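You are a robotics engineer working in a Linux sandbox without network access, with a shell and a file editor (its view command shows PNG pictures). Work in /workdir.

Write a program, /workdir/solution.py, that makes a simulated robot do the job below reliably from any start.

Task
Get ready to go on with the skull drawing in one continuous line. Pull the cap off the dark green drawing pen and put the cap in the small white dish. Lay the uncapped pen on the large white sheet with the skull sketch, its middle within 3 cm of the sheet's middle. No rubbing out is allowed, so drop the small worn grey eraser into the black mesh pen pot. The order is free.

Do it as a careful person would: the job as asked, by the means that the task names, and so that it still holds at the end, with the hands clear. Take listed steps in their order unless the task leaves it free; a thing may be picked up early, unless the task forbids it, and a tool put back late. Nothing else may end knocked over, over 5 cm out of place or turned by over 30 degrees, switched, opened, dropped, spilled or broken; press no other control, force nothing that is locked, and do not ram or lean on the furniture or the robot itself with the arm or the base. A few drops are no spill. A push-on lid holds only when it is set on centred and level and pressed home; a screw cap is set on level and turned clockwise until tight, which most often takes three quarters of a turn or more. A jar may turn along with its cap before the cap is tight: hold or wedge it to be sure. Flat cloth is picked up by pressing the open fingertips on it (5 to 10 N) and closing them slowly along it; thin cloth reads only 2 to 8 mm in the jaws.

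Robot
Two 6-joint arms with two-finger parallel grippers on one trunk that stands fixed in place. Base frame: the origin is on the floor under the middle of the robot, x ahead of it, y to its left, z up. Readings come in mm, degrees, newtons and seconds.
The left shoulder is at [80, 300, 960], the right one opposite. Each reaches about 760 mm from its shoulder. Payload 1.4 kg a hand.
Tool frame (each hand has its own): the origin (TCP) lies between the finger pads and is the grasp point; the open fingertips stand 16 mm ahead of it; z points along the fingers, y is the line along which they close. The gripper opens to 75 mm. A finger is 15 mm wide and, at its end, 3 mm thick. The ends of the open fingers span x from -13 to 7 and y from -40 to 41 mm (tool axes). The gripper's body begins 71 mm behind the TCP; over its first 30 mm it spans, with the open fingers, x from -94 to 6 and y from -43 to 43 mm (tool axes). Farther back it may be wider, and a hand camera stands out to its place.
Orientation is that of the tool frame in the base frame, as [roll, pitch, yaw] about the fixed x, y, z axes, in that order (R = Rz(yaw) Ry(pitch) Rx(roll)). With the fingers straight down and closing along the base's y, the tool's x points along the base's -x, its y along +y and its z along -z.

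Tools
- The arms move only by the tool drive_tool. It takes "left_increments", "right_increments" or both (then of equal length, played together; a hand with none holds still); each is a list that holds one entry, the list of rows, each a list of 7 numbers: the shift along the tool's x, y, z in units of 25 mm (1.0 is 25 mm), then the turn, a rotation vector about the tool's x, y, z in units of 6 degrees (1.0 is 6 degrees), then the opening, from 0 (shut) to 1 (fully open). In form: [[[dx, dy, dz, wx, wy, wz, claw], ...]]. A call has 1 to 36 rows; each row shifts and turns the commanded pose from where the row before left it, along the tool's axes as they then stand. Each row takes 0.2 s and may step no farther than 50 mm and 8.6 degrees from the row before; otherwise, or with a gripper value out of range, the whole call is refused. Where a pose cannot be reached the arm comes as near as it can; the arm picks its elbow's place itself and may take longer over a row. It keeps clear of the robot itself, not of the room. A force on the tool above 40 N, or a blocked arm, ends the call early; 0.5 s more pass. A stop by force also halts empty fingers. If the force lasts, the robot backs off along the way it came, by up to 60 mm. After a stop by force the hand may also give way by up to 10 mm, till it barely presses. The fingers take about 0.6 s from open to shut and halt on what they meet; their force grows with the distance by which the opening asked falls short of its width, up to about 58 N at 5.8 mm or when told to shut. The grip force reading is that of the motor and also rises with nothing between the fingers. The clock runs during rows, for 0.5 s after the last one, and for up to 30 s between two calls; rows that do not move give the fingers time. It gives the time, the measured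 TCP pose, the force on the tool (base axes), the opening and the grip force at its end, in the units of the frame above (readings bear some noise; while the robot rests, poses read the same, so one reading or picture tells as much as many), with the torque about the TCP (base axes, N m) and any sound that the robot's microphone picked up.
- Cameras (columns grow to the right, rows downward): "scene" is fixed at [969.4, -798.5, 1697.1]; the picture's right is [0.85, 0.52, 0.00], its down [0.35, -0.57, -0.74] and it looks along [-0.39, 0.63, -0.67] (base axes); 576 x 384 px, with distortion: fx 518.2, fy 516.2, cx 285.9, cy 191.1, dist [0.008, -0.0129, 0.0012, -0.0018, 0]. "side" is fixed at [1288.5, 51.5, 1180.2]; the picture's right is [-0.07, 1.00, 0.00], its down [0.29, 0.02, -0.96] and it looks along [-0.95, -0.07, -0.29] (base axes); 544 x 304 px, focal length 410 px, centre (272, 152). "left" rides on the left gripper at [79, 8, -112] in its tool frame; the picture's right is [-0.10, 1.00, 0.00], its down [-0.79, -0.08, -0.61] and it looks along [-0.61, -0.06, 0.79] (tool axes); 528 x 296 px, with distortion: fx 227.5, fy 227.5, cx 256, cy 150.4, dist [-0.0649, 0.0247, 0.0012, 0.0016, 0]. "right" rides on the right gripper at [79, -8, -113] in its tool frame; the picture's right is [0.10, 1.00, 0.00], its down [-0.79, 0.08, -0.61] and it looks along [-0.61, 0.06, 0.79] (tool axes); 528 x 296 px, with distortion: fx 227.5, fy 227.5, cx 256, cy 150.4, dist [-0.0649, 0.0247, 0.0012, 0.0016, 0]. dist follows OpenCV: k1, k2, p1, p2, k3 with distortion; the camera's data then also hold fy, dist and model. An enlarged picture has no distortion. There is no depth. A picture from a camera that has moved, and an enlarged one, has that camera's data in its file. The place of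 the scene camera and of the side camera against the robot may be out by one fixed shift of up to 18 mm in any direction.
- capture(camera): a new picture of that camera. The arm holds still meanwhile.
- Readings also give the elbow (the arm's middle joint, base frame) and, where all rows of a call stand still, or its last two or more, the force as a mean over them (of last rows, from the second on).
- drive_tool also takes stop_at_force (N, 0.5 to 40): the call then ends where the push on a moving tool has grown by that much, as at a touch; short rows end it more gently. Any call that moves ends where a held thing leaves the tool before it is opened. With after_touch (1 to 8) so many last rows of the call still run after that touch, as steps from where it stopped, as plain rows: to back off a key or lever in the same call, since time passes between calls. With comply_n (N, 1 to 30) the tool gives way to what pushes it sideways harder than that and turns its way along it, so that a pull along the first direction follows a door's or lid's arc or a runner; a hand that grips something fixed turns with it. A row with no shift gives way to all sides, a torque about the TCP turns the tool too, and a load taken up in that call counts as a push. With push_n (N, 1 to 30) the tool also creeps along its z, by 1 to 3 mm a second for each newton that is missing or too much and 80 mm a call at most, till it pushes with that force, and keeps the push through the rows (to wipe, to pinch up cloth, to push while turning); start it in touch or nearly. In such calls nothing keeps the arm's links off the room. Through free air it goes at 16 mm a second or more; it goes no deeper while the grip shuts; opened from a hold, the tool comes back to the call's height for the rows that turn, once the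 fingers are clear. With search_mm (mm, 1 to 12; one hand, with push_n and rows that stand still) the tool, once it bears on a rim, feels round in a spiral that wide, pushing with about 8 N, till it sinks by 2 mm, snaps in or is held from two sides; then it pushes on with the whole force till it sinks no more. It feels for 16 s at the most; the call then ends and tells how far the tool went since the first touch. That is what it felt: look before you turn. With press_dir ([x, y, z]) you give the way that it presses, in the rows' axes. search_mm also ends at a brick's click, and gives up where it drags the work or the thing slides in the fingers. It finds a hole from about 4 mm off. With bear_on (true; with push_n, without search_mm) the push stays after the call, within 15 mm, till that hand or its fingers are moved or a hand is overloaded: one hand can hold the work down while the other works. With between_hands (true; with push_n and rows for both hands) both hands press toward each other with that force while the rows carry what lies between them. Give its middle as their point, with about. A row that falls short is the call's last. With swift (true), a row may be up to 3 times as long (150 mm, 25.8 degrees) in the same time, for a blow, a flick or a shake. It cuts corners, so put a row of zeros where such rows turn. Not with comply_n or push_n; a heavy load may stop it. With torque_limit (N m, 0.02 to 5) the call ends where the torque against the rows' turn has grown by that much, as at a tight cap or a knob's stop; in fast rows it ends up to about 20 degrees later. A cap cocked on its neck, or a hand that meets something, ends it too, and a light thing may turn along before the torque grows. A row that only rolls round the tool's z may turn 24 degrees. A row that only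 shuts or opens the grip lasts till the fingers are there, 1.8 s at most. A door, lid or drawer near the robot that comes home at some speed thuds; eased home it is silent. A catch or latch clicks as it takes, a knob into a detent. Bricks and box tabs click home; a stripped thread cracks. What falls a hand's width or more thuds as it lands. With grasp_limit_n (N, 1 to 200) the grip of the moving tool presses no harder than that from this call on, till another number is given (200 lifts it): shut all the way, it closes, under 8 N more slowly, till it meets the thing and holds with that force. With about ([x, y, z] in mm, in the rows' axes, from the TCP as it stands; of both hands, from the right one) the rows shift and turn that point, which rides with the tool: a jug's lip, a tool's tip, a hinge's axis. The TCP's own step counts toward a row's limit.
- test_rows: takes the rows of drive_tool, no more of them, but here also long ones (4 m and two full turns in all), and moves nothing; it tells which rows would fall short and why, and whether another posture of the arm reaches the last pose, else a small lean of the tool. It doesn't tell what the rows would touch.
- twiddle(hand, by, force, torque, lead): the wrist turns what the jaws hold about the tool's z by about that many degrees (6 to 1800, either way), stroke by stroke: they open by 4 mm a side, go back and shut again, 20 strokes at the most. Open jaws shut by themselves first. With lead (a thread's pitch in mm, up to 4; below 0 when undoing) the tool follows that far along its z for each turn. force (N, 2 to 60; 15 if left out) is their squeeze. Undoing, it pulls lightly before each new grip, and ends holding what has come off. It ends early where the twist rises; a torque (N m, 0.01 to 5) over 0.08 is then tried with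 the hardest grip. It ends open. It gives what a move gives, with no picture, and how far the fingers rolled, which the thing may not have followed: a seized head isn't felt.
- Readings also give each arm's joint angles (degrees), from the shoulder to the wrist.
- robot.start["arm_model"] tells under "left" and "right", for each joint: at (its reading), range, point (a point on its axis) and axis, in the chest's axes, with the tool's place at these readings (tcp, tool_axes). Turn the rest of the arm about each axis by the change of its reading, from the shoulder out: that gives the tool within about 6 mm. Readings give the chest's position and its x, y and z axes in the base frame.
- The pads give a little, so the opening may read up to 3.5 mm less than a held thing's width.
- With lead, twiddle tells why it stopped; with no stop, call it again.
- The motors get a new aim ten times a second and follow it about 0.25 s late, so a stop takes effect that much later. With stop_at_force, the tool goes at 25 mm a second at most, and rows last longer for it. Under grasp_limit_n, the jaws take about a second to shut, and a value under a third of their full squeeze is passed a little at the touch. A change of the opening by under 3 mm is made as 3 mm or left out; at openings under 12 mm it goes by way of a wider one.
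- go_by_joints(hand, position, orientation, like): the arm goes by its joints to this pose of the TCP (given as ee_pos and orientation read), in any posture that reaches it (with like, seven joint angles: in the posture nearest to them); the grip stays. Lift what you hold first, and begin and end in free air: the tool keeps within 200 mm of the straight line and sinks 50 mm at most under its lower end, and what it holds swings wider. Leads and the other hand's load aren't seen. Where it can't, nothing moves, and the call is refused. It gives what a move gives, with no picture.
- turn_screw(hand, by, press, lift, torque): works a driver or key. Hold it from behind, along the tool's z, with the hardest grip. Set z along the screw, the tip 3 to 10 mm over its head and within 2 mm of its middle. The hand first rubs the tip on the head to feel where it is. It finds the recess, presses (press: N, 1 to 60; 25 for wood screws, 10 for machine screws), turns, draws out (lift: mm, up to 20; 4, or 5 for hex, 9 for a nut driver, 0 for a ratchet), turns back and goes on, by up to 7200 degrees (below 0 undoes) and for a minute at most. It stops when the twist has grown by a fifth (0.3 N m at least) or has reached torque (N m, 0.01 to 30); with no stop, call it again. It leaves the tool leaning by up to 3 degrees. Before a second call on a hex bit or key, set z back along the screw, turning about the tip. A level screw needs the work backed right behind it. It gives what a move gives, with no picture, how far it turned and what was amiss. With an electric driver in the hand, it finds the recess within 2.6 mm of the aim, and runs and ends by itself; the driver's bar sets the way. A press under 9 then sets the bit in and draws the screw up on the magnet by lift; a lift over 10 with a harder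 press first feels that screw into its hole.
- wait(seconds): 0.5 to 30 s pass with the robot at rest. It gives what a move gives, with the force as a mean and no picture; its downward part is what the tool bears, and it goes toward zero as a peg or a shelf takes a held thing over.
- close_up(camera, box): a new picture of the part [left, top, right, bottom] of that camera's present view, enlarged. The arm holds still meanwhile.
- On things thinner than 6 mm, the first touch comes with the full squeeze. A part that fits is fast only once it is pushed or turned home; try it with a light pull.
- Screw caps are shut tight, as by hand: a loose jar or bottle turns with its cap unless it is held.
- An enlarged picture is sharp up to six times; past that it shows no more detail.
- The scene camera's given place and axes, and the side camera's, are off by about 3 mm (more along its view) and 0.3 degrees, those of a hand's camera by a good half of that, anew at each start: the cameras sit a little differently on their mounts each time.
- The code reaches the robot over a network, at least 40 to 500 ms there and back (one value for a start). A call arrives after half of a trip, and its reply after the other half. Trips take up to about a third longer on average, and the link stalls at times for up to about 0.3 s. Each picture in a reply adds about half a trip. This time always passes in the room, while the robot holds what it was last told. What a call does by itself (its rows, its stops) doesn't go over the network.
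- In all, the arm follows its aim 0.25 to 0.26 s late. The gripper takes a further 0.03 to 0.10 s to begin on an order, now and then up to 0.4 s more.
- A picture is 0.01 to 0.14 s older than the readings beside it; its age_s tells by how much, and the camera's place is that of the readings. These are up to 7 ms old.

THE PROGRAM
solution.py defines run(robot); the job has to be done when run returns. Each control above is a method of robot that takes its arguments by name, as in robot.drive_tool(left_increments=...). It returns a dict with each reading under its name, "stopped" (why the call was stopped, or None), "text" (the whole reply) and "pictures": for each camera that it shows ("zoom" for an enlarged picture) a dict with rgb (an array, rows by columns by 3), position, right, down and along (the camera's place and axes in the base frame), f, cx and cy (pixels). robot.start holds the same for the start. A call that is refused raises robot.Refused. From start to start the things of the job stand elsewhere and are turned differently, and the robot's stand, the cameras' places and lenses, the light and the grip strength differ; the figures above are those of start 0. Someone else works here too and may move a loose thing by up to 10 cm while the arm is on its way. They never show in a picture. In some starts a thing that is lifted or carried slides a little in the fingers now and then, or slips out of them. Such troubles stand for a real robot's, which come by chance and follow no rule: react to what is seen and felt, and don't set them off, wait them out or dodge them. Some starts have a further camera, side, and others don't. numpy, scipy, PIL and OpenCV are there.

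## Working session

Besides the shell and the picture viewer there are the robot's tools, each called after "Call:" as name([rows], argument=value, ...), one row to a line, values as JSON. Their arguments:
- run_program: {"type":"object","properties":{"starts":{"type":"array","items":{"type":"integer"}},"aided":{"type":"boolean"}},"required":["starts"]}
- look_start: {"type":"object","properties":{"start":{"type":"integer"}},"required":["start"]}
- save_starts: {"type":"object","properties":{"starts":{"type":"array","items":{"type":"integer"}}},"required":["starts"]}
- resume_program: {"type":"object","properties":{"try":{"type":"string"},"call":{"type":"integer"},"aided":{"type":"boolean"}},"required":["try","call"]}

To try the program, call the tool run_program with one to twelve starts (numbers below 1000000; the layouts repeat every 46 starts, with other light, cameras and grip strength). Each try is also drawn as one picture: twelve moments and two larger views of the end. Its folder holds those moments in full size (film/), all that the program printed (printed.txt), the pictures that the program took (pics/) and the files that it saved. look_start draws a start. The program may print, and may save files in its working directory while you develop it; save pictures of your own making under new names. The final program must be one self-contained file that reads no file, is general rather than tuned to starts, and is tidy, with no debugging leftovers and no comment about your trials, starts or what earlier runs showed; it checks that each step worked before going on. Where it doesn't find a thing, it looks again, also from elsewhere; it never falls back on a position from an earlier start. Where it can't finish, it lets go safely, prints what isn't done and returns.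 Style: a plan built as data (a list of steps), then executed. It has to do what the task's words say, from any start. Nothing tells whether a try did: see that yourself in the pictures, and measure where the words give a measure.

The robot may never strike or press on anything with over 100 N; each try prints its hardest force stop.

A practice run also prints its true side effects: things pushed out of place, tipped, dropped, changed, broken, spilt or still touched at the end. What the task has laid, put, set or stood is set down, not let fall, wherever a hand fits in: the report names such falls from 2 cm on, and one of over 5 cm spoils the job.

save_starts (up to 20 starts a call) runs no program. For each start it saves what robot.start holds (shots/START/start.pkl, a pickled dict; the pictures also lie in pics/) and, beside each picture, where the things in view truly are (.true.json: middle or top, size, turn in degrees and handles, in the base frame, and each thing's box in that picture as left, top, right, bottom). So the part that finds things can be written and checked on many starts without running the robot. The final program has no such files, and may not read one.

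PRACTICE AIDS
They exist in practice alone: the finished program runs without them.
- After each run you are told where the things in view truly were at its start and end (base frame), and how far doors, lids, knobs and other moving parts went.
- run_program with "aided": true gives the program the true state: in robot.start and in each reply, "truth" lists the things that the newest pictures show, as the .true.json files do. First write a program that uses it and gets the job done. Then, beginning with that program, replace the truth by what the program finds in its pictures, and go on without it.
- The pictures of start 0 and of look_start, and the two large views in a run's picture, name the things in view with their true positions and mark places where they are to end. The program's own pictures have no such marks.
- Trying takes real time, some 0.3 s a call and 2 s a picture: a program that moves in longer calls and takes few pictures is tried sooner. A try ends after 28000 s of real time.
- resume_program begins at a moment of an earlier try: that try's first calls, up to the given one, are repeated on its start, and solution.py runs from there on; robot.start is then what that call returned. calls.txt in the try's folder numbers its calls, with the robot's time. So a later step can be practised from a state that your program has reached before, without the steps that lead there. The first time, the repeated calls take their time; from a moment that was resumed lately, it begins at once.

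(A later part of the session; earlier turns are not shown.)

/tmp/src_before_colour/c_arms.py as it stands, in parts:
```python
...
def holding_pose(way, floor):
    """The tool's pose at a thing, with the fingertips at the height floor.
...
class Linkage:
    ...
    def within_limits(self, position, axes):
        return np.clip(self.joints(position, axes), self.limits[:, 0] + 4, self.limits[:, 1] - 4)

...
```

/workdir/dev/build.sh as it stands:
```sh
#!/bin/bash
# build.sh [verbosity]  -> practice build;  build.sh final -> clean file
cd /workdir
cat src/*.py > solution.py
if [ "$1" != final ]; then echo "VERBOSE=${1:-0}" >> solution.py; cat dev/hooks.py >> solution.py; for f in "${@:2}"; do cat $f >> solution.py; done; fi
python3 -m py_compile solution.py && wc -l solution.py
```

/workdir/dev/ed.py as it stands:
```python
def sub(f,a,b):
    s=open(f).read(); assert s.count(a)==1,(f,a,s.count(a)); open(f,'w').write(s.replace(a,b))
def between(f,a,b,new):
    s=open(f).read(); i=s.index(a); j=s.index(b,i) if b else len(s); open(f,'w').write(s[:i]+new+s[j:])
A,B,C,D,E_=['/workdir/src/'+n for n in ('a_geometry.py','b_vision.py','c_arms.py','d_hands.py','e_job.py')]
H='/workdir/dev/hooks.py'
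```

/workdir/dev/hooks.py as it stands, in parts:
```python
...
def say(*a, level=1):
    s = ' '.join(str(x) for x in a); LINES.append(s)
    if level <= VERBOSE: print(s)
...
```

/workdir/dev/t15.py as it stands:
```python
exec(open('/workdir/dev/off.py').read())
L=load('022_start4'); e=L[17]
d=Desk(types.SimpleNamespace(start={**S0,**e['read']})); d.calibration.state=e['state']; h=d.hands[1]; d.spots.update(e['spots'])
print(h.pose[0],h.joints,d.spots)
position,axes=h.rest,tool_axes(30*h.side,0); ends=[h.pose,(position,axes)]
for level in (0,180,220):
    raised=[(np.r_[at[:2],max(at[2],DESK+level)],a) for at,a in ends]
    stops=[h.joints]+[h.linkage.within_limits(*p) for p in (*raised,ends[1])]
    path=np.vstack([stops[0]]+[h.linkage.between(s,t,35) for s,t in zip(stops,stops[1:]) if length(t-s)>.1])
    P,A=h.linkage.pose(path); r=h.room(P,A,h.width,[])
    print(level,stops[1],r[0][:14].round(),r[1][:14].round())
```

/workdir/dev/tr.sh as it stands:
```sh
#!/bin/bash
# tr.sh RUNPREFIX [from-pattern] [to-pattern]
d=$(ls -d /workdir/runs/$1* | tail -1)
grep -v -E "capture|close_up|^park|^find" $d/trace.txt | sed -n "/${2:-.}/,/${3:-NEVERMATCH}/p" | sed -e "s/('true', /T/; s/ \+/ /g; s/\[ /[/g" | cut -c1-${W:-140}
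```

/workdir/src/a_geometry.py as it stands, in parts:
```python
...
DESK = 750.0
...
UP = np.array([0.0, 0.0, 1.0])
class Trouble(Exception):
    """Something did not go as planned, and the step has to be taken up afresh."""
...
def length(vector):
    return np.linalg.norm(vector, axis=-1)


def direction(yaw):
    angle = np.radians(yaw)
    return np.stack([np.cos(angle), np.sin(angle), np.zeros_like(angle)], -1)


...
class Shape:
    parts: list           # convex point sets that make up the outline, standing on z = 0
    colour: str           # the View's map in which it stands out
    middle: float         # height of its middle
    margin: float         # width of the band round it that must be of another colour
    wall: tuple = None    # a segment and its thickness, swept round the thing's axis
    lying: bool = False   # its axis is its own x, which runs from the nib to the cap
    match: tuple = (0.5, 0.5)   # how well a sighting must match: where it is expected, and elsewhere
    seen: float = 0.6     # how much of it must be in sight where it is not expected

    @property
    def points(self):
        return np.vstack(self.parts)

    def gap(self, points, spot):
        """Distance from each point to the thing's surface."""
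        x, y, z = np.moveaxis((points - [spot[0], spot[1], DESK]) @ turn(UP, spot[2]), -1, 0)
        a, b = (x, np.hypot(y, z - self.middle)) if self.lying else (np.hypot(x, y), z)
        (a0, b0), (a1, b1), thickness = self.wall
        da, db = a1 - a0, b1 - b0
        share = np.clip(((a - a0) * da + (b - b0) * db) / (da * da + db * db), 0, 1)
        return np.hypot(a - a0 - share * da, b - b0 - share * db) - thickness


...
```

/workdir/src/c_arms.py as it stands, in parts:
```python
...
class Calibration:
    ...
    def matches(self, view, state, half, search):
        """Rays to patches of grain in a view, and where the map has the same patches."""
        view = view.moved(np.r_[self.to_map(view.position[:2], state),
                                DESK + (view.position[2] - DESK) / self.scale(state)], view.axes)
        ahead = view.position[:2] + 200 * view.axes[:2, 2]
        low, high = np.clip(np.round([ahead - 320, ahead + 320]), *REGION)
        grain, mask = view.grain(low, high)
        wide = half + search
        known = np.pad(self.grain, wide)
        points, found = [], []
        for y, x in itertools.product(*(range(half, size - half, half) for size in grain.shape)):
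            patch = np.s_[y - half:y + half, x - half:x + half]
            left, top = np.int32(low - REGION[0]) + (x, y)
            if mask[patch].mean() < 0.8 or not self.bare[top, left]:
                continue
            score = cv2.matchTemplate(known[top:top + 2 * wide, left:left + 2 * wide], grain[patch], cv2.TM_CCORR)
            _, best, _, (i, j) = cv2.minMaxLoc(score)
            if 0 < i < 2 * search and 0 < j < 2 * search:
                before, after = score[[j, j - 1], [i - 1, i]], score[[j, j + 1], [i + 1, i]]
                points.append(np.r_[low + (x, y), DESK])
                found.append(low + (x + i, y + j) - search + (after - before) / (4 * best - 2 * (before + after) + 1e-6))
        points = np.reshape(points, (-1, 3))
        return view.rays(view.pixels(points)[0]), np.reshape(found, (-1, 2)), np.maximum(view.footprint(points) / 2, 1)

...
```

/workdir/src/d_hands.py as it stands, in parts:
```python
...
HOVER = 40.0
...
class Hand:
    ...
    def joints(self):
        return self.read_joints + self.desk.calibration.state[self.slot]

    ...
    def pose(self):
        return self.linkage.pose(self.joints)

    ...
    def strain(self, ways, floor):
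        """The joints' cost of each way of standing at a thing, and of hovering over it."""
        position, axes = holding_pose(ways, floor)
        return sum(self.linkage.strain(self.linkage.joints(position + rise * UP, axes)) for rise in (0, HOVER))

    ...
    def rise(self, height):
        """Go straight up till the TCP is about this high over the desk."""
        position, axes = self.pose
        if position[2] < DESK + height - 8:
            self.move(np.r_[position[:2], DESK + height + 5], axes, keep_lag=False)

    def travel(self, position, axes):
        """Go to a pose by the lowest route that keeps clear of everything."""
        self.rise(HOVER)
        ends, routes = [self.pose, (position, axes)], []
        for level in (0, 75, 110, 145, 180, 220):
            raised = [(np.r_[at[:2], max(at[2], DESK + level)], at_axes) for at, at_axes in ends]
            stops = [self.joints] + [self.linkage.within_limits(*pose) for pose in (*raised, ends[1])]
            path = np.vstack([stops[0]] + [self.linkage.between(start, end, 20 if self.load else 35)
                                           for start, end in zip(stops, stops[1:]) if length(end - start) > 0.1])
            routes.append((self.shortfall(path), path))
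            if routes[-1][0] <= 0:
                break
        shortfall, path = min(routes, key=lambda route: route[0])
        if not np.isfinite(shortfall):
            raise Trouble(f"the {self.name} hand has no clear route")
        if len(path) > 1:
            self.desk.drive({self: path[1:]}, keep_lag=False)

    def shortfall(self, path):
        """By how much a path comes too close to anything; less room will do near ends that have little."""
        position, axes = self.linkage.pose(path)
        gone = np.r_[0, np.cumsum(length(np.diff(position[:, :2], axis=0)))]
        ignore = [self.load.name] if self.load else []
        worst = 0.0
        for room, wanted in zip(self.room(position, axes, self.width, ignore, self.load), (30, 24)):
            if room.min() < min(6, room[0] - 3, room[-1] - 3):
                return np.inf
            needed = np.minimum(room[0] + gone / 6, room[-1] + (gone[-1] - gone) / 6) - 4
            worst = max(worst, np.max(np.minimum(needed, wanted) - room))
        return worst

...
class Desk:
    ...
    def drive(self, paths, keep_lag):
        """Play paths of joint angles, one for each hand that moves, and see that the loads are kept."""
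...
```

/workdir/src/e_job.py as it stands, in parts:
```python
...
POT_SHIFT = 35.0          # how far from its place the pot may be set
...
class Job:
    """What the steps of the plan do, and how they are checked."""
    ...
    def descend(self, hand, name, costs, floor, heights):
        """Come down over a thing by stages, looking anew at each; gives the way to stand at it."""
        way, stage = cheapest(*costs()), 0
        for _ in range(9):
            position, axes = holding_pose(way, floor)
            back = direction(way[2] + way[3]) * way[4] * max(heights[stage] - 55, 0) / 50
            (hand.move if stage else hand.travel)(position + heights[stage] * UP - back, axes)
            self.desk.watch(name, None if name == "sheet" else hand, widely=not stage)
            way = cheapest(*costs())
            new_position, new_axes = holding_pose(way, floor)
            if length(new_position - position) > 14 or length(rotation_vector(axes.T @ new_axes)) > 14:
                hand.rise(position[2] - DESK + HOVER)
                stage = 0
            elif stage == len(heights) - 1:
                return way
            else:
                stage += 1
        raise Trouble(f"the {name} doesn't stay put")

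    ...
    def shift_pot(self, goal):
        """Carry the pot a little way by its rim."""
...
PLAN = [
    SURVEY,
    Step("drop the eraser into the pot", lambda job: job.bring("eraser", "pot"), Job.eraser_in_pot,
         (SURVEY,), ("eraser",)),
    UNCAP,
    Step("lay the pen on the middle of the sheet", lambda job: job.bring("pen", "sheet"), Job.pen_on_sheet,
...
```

```bash
cd /workdir && cat > /tmp/e8.py <<'EOF'
exec(open('/workdir/dev/ed.py').read())
between(D,"    def travel(self","    def shortfall",'''    def routes(self, position, axes):
        """Paths to a pose, ever higher: at first by raising the hand, at last by raising the whole arm."""
        linkage, start = self.linkage, self.joints
        end = linkage.within_limits(position, axes)
        overpasses = [[linkage.within_limits(np.r_[at[:2], max(at[2], DESK + level)], at_axes)
                       for at, at_axes in (self.pose, (position, axes))] for level in (0, 75, 110, 145, 180, 220)]
        overpasses += [np.array([start, end]) - [0, lift, 0, 0, 0, 0] for lift in (12, 24)]
        for overpass in overpasses:
            stops = [start, *overpass, end]
            yield np.vstack([start] + [linkage.between(first, second, 20 if self.load else 35)
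                                       for first, second in zip(stops, stops[1:]) if length(second - first) > 0.1])

    def travel(self, position, axes):
        """Go to a pose by the lowest route that keeps clear of everything."""
        self.rise(HOVER)
        least, best = np.inf, None
        for path in self.routes(position, axes):
            shortfall = self.shortfall(path)
            if shortfall < least:
                least, best = shortfall, path
            if least <= 0:
                break
        if best is None:
            raise Trouble(f"the {self.name} hand has no clear route")
        if len(best) > 1:
            self.desk.drive({self: best[1:]}, keep_lag=False)

''')
sub(E_,'''            (hand.move if stage else hand.travel)(position + heights[stage] * UP - back, axes)
''','''            stands = position + np.linspace(heights[stage] * UP - back, min(heights[stage], HOVER) * UP, 5)
            reached = np.isfinite(hand.linkage.strain(hand.linkage.joints(stands, axes)))
            (hand.move if stage else hand.travel)(stands[reached.argmax()], axes)
''')
EOF
python3 /tmp/e8.py && cat >> dev/t15.py <<'EOF'
for path in h.routes(position,axes): print(len(path),h.shortfall(path),h.linkage.pose(path)[0][:,2].max())
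P,A=holding_pose(np.array([566,-140,0,90,44,0.]),DESK); st=P+np.linspace(120*UP-57*direction(90),40*UP,5); print(h.linkage.strain(h.linkage.joints(st,A)))
EOF
OMP_NUM_THREADS=1 python3 dev/t15.py | tail -9; cat > /tmp/e9.py <<'EOF'
exec(open('/workdir/dev/ed.py').read())
F='/workdir/dev/crowd.py'
open(F,'w').write('''
# ============ practice: pretend that the pot is in the way, to try shifting it
_mr = Job.make_room; CROWD = []
def make_room(self, name, grips):
    if not CROWD:
        CROWD.append(1)
        rng = np.random.default_rng(int(abs(self.desk.camera.position[0]) * 10))
        self.pot_home = self.spots['pot'].copy(); goal = self.pot_home + POT_SHIFT * direction(rng.uniform(100, 260))
        say('!! shifting by', goal - self.pot_home, level=0)
        self.shift_pot(goal)
    return _mr(self, name, grips)
Job.make_room = make_room
PLAN[2:5] = []
''')
EOF
python3 /tmp/e9.py; ./dev/build.sh 0 dev/crowd.py
```

```text
20 inf 949.9999999146302
20 inf 949.9999999146302
20 inf 949.9999999146302
20 inf 949.9999999146302
20 inf 949.9999999146302
20 inf 969.9999999058606
24 0.0 1027.7114381229383
28 0.0 1118.9822519491054
[ inf 5.08 2.98 1.74 1.07]
1609 solution.py
```

Call:
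run_program(starts=[55,106,100,109], aided=true)

```text
start 55: the program ran to its end; ended at 83 s after 69 calls; force stops 0; side effects: none; picture: runs/023_start55/film.png
truly, at the start (base frame, mm): drawing pen middle [447.0, 48.0, 756.0], turned 133.0 degrees; mixing dish middle [403.0, 208.0, 765.0], turned -95.0 degrees; drawing sheet middle [674.0, 245.0, 750.0], its own corners [[425.0, 285.0, 750.0], [714.0, -7.0, 758.0], [925.0, 204.0, 754.0], [628.0, 501.0, 754.0]], 100% lying open; worn eraser middle [486.0, -9.0, 754.0], turned -54.0 degrees; pen pot middle [600.0, -9.0, 799.0], turned -26.0 degrees; brown wrapping paper middle [333.0, 550.0, 752.0], its own corners [[169.0, 543.0, 750.0], [365.0, 424.0, 752.0], [510.0, 551.0, 753.0], [252.0, 724.0, 756.0]], 100% lying open; blank sheet middle [477.0, 563.0, 750.0], its own corners [[297.0, 535.0, 750.0], [443.0, 384.0, 753.0], [656.0, 591.0, 757.0], [510.0, 741.0, 750.0]], 100% lying open; buff packing paper middle [354.0, 578.0, 752.0], its own corners [[152.0, 611.0, 756.0], [377.0, 392.0, 760.0], [545.0, 550.0, 761.0], [321.0, 780.0, 756.0]], 100% lying open; pen cap middle [402.0, 9.0, 756.0], turned 133.0 degrees; white pastel pencil middle [675.0, 582.0, 754.0], turned -52.0 degrees
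truly, at the end (base frame, mm): drawing pen middle [447.0, 48.0, 756.0], turned 133.0 degrees; mixing dish middle [403.0, 208.0, 765.0], turned -95.0 degrees; drawing sheet middle [674.0, 245.0, 750.0], its own corners [[425.0, 285.0, 750.0], [714.0, -7.0, 758.0], [925.0, 204.0, 754.0], [628.0, 501.0, 754.0]], 100% lying open; worn eraser middle [569.0, 14.0, 758.0], turned -27.0 degrees; pen pot middle [573.0, 12.0, 799.0], turned -22.0 degrees; brown wrapping paper middle [333.0, 550.0, 752.0], its own corners [[169.0, 543.0, 750.0], [365.0, 424.0, 752.0], [510.0, 551.0, 753.0], [252.0, 724.0, 756.0]], 100% lying open; buff packing paper middle [354.0, 578.0, 752.0], its own corners [[152.0, 611.0, 756.0], [377.0, 392.0, 760.0], [545.0, 550.0, 761.0], [321.0, 780.0, 756.0]], 100% lying open; blank sheet middle [477.0, 563.0, 750.0], its own corners [[297.0, 535.0, 750.0], [443.0, 384.0, 753.0], [656.0, 591.0, 757.0], [510.0, 741.0, 750.0]], 100% lying open; white pastel pencil middle [675.0, 582.0, 754.0], turned -52.0 degrees
!! shifting by [-30.9  16.5   0. ]
The job is done.
calls 69 pics 30 cpu 6

start 106: the program ran to its end; ended at 79 s after 68 calls; force stops 0; side effects: none; picture: runs/023_start106/film.png
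truly, at the start (base frame, mm): drawing pen middle [376.0, 48.0, 756.0], turned 133.0 degrees; mixing dish middle [262.0, 223.0, 765.0], turned -142.0 degrees; drawing sheet middle [603.0, 245.0, 750.0], its own corners [[354.0, 285.0, 750.0], [643.0, -7.0, 758.0], [854.0, 204.0, 754.0], [557.0, 501.0, 754.0]], 100% lying open; worn eraser middle [546.0, -6.0, 754.0], turned 44.0 degrees; pen pot middle [617.0, -101.0, 799.0], turned 8.0 degrees; blank sheet middle [406.0, 563.0, 750.0], its own corners [[226.0, 535.0, 750.0], [372.0, 384.0, 753.0], [585.0, 591.0, 757.0], [440.0, 741.0, 750.0]], 100% lying open; brown wrapping paper middle [262.0, 550.0, 752.0], its own corners [[98.0, 543.0, 750.0], [294.0, 424.0, 752.0], [439.0, 551.0, 753.0], [181.0, 724.0, 756.0]], 100% lying open; pen cap middle [332.0, 9.0, 756.0], turned 133.0 degrees; buff packing paper middle [283.0, 578.0, 752.0], its own corners [[81.0, 611.0, 756.0], [306.0, 392.0, 760.0], [474.0, 550.0, 761.0], [251.0, 780.0, 756.0]], 100% lying open; white pastel pencil middle [605.0, 582.0, 754.0], turned -52.0 degrees; ink bottle cap middle [809.0, 341.0, 803.0], turned -25.0 degrees; ink bottle middle [809.0, 341.0, 778.0], turned -25.0 degrees; model skull middle [747.0, 531.0, 826.0], turned -5.0 degrees
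truly, at the end (base frame, mm): drawing pen middle [376.0, 48.0, 756.0], turned 133.0 degrees; mixing dish middle [262.0, 223.0, 765.0], turned -142.0 degrees; drawing sheet middle [603.0, 245.0, 750.0], its own corners [[354.0, 285.0, 750.0], [643.0, -7.0, 758.0], [854.0, 204.0, 754.0], [557.0, 501.0, 754.0]], 100% lying open; worn eraser middle [585.0, -99.0, 758.0], turned 99.0 degrees; pen pot middle [585.0, -99.0, 799.0], turned 15.0 degrees; brown wrapping paper middle [262.0, 550.0, 752.0], its own corners [[98.0, 543.0, 750.0], [294.0, 424.0, 752.0], [439.0, 551.0, 753.0], [181.0, 724.0, 756.0]], 100% lying open; buff packing paper middle [283.0, 578.0, 752.0], its own corners [[81.0, 611.0, 756.0], [306.0, 392.0, 760.0], [474.0, 550.0, 761.0], [251.0, 780.0, 756.0]], 100% lying open; blank sheet middle [406.0, 563.0, 750.0], its own corners [[226.0, 535.0, 750.0], [372.0, 384.0, 753.0], [585.0, 591.0, 757.0], [440.0, 741.0, 750.0]], 100% lying open; white pastel pencil middle [605.0, 582.0, 754.0], turned -52.0 degrees; turntable plate middle [559.0, 799.0, 788.0], turned to -0.0 degrees (shut 0.0, open 360.0)
truly, parts that move: turntable plate turns from 0 (shut) to 360 (open) degrees: -0 at the start, -0 to -0 on the way, -0 at the end
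!! shifting by [-34.8   3.9   0. ]
The job is done.
calls 68 pics 30 cpu 6

start 100: the program ran to its end; ended at 83 s after 67 calls; force stops 0; side effects: none; picture: runs/023_start100/film.png
truly, at the start (base frame, mm): drawing pen middle [411.0, 12.0, 756.0], turned 133.0 degrees; mixing dish middle [383.0, 109.0, 765.0], turned 75.0 degrees; drawing sheet middle [639.0, 209.0, 750.0], its own corners [[390.0, 250.0, 750.0], [679.0, -42.0, 758.0], [890.0, 169.0, 754.0], [593.0, 465.0, 754.0]], 100% lying open; worn eraser middle [649.0, -129.0, 754.0], turned 151.0 degrees; pen pot middle [675.0, -228.0, 799.0], turned 142.0 degrees; blank sheet middle [441.0, 527.0, 750.0], its own corners [[262.0, 500.0, 750.0], [407.0, 349.0, 753.0], [620.0, 555.0, 757.0], [475.0, 706.0, 750.0]], 100% lying open; brown wrapping paper middle [297.0, 514.0, 752.0], its own corners [[133.0, 507.0, 750.0], [330.0, 389.0, 752.0], [475.0, 516.0, 753.0], [217.0, 689.0, 756.0]], 100% lying open; buff packing paper middle [318.0, 542.0, 752.0], its own corners [[117.0, 575.0, 756.0], [341.0, 357.0, 760.0], [509.0, 515.0, 761.0], [286.0, 745.0, 756.0]], 100% lying open; pen cap middle [367.0, -27.0, 756.0], turned 133.0 degrees; white pastel pencil middle [640.0, 547.0, 754.0], turned -52.0 degrees; model skull middle [782.0, 496.0, 826.0], turned -5.0 degrees
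truly, at the end (base frame, mm): drawing pen middle [411.0, 12.0, 756.0], turned 133.0 degrees; mixing dish middle [383.0, 109.0, 765.0], turned 75.0 degrees; drawing sheet middle [639.0, 209.0, 750.0], its own corners [[390.0, 250.0, 750.0], [679.0, -42.0, 758.0], [890.0, 169.0, 754.0], [593.0, 465.0, 754.0]], 100% lying open; worn eraser middle [639.0, -249.0, 758.0], turned 137.0 degrees; pen pot middle [644.0, -244.0, 799.0], turned 130.0 degrees; brown wrapping paper middle [297.0, 514.0, 752.0], its own corners [[133.0, 507.0, 750.0], [330.0, 389.0, 752.0], [475.0, 516.0, 753.0], [217.0, 689.0, 756.0]], 100% lying open; buff packing paper middle [318.0, 542.0, 752.0], its own corners [[117.0, 575.0, 756.0], [341.0, 357.0, 760.0], [509.0, 515.0, 761.0], [286.0, 745.0, 756.0]], 100% lying open; blank sheet middle [441.0, 527.0, 750.0], its own corners [[262.0, 500.0, 750.0], [407.0, 349.0, 753.0], [620.0, 555.0, 757.0], [475.0, 706.0, 750.0]], 100% lying open; white pastel pencil middle [640.0, 547.0, 754.0], turned -52.0 degrees; turntable plate middle [594.0, 764.0, 788.0], turned to -0.0 degrees (shut 0.0, open 360.0); model turntable middle [594.0, 764.0, 765.0], turned -45.0 degrees
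truly, parts that move: turntable plate turns from 0 (shut) to 360 (open) degrees: -0 at the start, -0 to -0 on the way, -0 at the end
!! shifting by [-29.3 -19.2   0. ]
The job is done.
calls 67 pics 30 cpu 6

start 109: the program ran to its end; ended at 65 s after 63 calls; force stops 0; side effects: none; picture: runs/023_start109/film.png
truly, at the start (base frame, mm): drawing pen middle [376.0, 48.0, 756.0], turned 133.0 degrees; mixing dish middle [288.0, 190.0, 765.0], turned -70.0 degrees; drawing sheet middle [603.0, 245.0, 750.0], its own corners [[354.0, 285.0, 750.0], [643.0, -7.0, 758.0], [854.0, 204.0, 754.0], [557.0, 501.0, 754.0]], 100% lying open; worn eraser middle [505.0, -205.0, 754.0], turned -157.0 degrees; pen pot middle [583.0, -51.0, 799.0], turned 17.0 degrees; blank sheet middle [406.0, 563.0, 750.0], its own corners [[226.0, 535.0, 750.0], [372.0, 384.0, 753.0], [585.0, 591.0, 757.0], [440.0, 741.0, 750.0]], 100% lying open; brown wrapping paper middle [262.0, 550.0, 752.0], its own corners [[98.0, 543.0, 750.0], [294.0, 424.0, 752.0], [439.0, 551.0, 753.0], [181.0, 724.0, 756.0]], 100% lying open; buff packing paper middle [283.0, 578.0, 752.0], its own corners [[81.0, 611.0, 756.0], [306.0, 392.0, 760.0], [474.0, 550.0, 761.0], [251.0, 780.0, 756.0]], 100% lying open; pen cap middle [332.0, 9.0, 756.0], turned 133.0 degrees; white pastel pencil middle [605.0, 582.0, 754.0], turned -52.0 degrees; ink bottle cap middle [809.0, 341.0, 803.0], turned -25.0 degrees; model skull middle [747.0, 531.0, 826.0], turned -5.0 degrees; ink bottle middle [809.0, 341.0, 778.0], turned -25.0 degrees
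truly, at the end (base frame, mm): drawing pen middle [376.0, 48.0, 756.0], turned 133.0 degrees; mixing dish middle [288.0, 190.0, 765.0], turned -70.0 degrees; drawing sheet middle [603.0, 245.0, 750.0], its own corners [[354.0, 285.0, 750.0], [643.0, -7.0, 758.0], [854.0, 204.0, 754.0], [557.0, 501.0, 754.0]], 100% lying open; worn eraser middle [587.0, -84.0, 758.0], turned 89.0 degrees; pen pot middle [566.0, -83.0, 799.0], turned 28.0 degrees; brown wrapping paper middle [262.0, 550.0, 752.0], its own corners [[98.0, 543.0, 750.0], [294.0, 424.0, 752.0], [439.0, 551.0, 753.0], [181.0, 724.0, 756.0]], 100% lying open; buff packing paper middle [283.0, 578.0, 752.0], its own corners [[81.0, 611.0, 756.0], [306.0, 392.0, 760.0], [474.0, 550.0, 761.0], [251.0, 780.0, 756.0]], 100% lying open; blank sheet middle [406.0, 563.0, 750.0], its own corners [[226.0, 535.0, 750.0], [372.0, 384.0, 753.0], [585.0, 591.0, 757.0], [440.0, 741.0, 750.0]], 100% lying open; white pastel pencil middle [605.0, 582.0, 754.0], turned -52.0 degrees; turntable plate middle [559.0, 799.0, 788.0], turned to -0.0 degrees (shut 0.0, open 360.0)
truly, parts that move: turntable plate turns from 0 (shut) to 360 (open) degrees: -0 at the start, -0 to -0 on the way, -0 at the end
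!! shifting by [-14.1 -32.    0. ]
The job is done.
calls 63 pics 30 cpu 7
```

```bash
cd /workdir && W=150 dev/tr.sh 021_start101 "take left capped" "deliver left" | grep -v -E "see (sheet|dish|pot)|cal " | head -64 | tail -56
```

```text
 73 73.7 l n1 [469.1 128.6 776.5] lean 37.2 roll -0.8 lag [1.1 0.2 -3. ] F [-5.2, 0.2, 1.0] w 38.1 0.0 
 74 74.4 l n1 [474. 128.9 776.5] lean 37.3 roll 0.0 lag [0.8 1. -3. ] F [0.4, 0.6, 0.0] w 38.1 0.1 
 75 75.2 l n1 [477.3 128.8 769.5] lean 37.2 roll 0.7 lag [-2.9 2. -7.7] F [-0.9, -0.2, 2.5] w 38.1 0.1 
 76 76.0 l n1 [476.4 128.9 768.1] lean 37.2 roll 0.6 lag [-2.2 1.9 -11.6] F [-1.4, 0.4, 3.7] w 38.1 0.5 
 77 76.9 l n1 [473.6 129.4 767.6] lean 37.3 roll -0.0 lag [0.5 1.4 -11.3] F [1.4, -1.3, 4.3] w 10.5 53.9 {'grasp_limit_n': 50} 
pull_apart right left
 78 78.5 l n5 [470.1 128.4 799.3] lean 37.7 roll -0.7 lag [3.3 1. 8.4] F [-0.9, 0.5, -3.1] w 10.0 53.7 
 78 78.5 r n5 [445.9 32.5 800.8] lean 42.7 roll 0.1 lag [2.1 0.5 5.2] F [1.8, 1.0, -2.7] w 12.7 54.3 
 79 79.7 l n3 [470.1 129. 807.2] lean 38.2 roll -0.7 lag [6.7 11. 6.6] F [1.1, -2.7, -3.2] w 10.5 54.1 
 79 79.7 r n3 [444.6 30.6 808.9] lean 44.1 roll -0.7 lag [0.2 -7.9 -0.3] F [2.7, 4.6, -0.8] w 12.7 54.1 
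 80 80.9 l n3 [472.6 130.6 813.3] lean 38.9 roll 0.5 lag [7. 20.2 4.5] F [-1.0, -4.6, 0.1] w 10.5 54.0 
 80 80.9 r n3 [446. 30.1 816.9] lean 45.8 roll -1.2 lag [-4.1 -17.6 -8.5] F [5.0, 7.0, -2.5] w 12.7 53.9 
 81 82.1 l n3 [471.6 131.4 820.8] lean 39.3 roll 0.4 lag [10. 30.3 3.3] F [-2.5, -7.5, -2.6] w 10.5 53.6 
 81 82.1 r n3 [445.6 29.3 824.8] lean 45.5 roll -1.3 lag [-6.9 -27.3 -15.7] F [1.8, 7.1, -2.7] w 12.7 53.7 
 82 83.2 l n3 [472.3 132.8 828.7] lean 39.3 roll -0.2 lag [12. 39.8 1.5] F [-3.8, -8.0, -2.0] w 10.3 53.7 
 82 83.2 r n3 [445.9 29.2 832.4] lean 45.4 roll -1.3 lag [-11.1 -37.7 -23. ] F [3.1, 8.4, -2.1] w 12.7 54.2 
 83 85.2 l n3 [485.7 184.3 829.3] lean 31.0 roll -0.3 lag [1.4 -0.8 6. ] F [-0.2, 0.6, 0.0] w 10.3 54.1 stopped in row 3 (right hand): the held thing 
 83 85.2 r n3 [429.1 -16.1 813.4] lean 35.5 roll 2.6 lag [-0.4 -3.8 -1.5] F [-0.2, -0.2, 0.5] w 0.0 38.8 stopped in row 3 (right hand): the held thing
!! call 83 pull_apart it slipped out of the fingers
let_go
 84 87.3 r n4 [429.1 -16.1 813.4] lean 35.5 roll 2.6 lag [0. 0. 0.] F [-0.4, 0.3, -0.2] w 13.0 0.1 
 85 91.4 r n18 [300.1 -479. 943.9] lean 0.8 roll 0.4 lag [-0.1 -1. 6.1] F [0.3, 2.0, -2.6] w 13.0 0.1 
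set_aside left
 86 92.9 l n4 [470.4 128.3 812.9] lean 36.7 roll 0.8 lag [-3. -1.3 -6.3] F [-1.3, 0.5, 1.0] w 10.3 54.4 
 88 94.6 l n3 [467.2 127.2 781.1] lean 36.9 roll 0.2 lag [-3.6 -1.2 -6.6] F [-3.9, 1.0, 1.7] w 10.3 54.1 
 89 95.5 l n2 [467.2 126. 769.4] lean 37.6 roll 0.1 lag [-4. -0. -11.4] F [-9.5, 2.3, 4.6] w 10.3 54.2 
 90 96.3 l n1 [467.4 123.3 768.7] lean 38.3 roll 0.1 lag [-4.3 2.8 -15.9] F [-1.9, 0.7, 4.5] w 10.3 54.1 
 91 97.4 l n2 [465.7 124.1 768.8] lean 38.3 roll -0.4 lag [-2.1 1.9 -1.8] F [-3.4, -0.2, 1.2] w 10.3 54.0 
 92 98.8 l n4 [463.3 125. 768.8] lean 38.1 roll -1.1 lag [0.3 0.9 -2. ] F [4.4, -0.7, -0.6] w 22.1 0.0 
 93 100.1 l n4 [460.1 126. 807.9] lean 38.1 roll -1.8 lag [3. -1. 7.] F [-0.7, 0.1, -2.4] w 22.1 0.1 
 94 105.4 l n23 [301.7 480.2 947.3] lean 0.4 roll -0.4 lag [-1.8 -0.2 2.8] F [3.0, 0.5, 0.0] w 22.1 0.1 
 see pen pic 34 [454. 83.2 -101.5] 0.80/1.00 T[456.0, 97.0, 756.0])
 see pen pic 35 [454.1 84. -101.5] 0.83/1.00 T[456.0, 97.0, 756.0])
== check pull the cap off the pen False
== STEP pull the cap off the pen
 see capped pen pic 36 [456.9 98.5 -101.6] 0.79/1.00 T[456.0, 97.0, 756.0])
 see capped pen pic 37 [456.4 95.9 -101.6] 0.89/1.00 T[456.0, 97.0, 756.0])
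take right capped pen
 99 107.0 r n1 [300.1 -480.1 944.5] lean 0.6 roll 0.1 lag [-0.1 -0.2 5.5] F [0.0, -0.2, -1.5] w 37.8 0.1 
 100 111.4 r n19 [434.2 -31.6 890.1] lean 41.8 roll -0.1 lag [-3.4 3. -3.8] F [-2.7, -0.7, 0.2] w 37.8 0.1 
 see capped pen pic 38 [456.1 99.9 -101.3] 0.86/1.00 T[456.0, 97.0, 756.0])
 103 114.5 r n9 [435.2 28.4 804.9] lean 42.1 roll 0.2 lag [2.2 3.1 -2. ] F [-3.7, -2.5, 1.5] w 37.8 0.1 
 see capped pen pic 40 [455.3 99. -101.8] 0.81/1.00 T[456.0, 97.0, 756.0])
 105 116.2 r n3 [441.7 29.8 783.7] lean 42.2 roll -0.3 lag [0.9 1.3 -4.7] F [-3.8, -3.3, 2.0] w 37.8 0.0 
 see capped pen pic 41 [455.4 98.1 -102.3] 0.73/1.00 T[456.0, 97.0, 756.0])
 107 117.4 r n1 [439.5 27.2 780.2] lean 42.1 roll -0.1 lag [0.5 -2.6 -4.7] F [1.0, 1.2, 1.1] w 37.8 0.1 
 108 118.2 r n1 [438.9 23.2 777.6] lean 41.8 roll 0.3 lag [0.6 -2.6 -2. ] F [4.5, 3.2, -0.7] w 37.8 0.0 
 109 119.2 r n2 [439.5 24. 768.5] lean 42.5 roll -0.5 lag [0.2 -3.2 -6.2] F [0.8, 0.2, 2.4] w 37.8 0.0 
 110 119.9 r n1 [439.4 23.5 764.2] lean 42.4 roll -0.3 lag [0.2 -2.7 -6.9] F [-0.1, 0.5, 2.7] w 37.8 0.3 
 111 120.7 r n1 [439.3 23.6 763.8] lean 42.4 roll -0.3 lag [0.3 -2.9 -11.4] F [-1.7, -0.4, 6.1] w 37.8 0.1 
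 112 121.7 r n1 [439.7 24.4 764. ] lean 42.8 roll -0.4 lag [-0.1 -3.7 -11.7] F [-0.7, -0.8, 5.3] w 14.0 54.1 {'grasp_limit_n': 50} 
 113 123.1 r n4 [436.7 23.9 802.1] lean 42.1 roll 0.1 lag [2.9 0.5 7. ] F [2.0, 1.6, -2.8] w 14.0 53.8 
set_aside right left
 114 123.9 r n1 [439.5 28.6 805.5] lean 41.9 roll 0.1 lag [1.7 1.5 0.8] F [-6.4, -4.4, 1.0] w 14.0 53.8 
 116 125.5 r n3 [442.9 30.9 784.8] lean 42.1 roll 0.1 lag [0.1 0.8 -3.8] F [-2.3, -3.4, 1.5] w 14.0 54.0 
 117 126.5 r n2 [443.6 31.3 767.8] lean 42.5 roll -0.2 lag [-2.3 -0.5 -7.4] F [0.6, 0.7, 2.5] w 14.0 54.0 
```

```bash
cd /workdir && awk 'length>120{print FILENAME":"FNR": "length}' src/*.py; python3 -m pyflakes --version 2>/dev/null; cat > /tmp/e10.py <<'EOF'
exec(open('/workdir/dev/ed.py').read())
sub(C,'''                found.append(low + (x + i, y + j) - search + (after - before) / (4 * best - 2 * (before + after) + 1e-6))
''','''                fraction = (after - before) / (4 * best - 2 * (before + after) + 1e-6)
                found.append(low + (x + i, y + j) - search + fraction)
''')
sub(A,'''    match: tuple = (0.5, 0.5)   # how well a sighting must match: where it is expected, and elsewhere
    seen: float = 0.6     # how much of it must be in sight where it is not expected
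''','''    seen: float = 0.6     # how much of it must be in sight where it is not expected
    match: tuple = (0.5, 0.5)     # how well a sighting must match where it is expected, and elsewhere
''')
EOF
python3 /tmp/e10.py; ./dev/build.sh
```

```text
src/c_arms.py:167: 121
1597 solution.py
```

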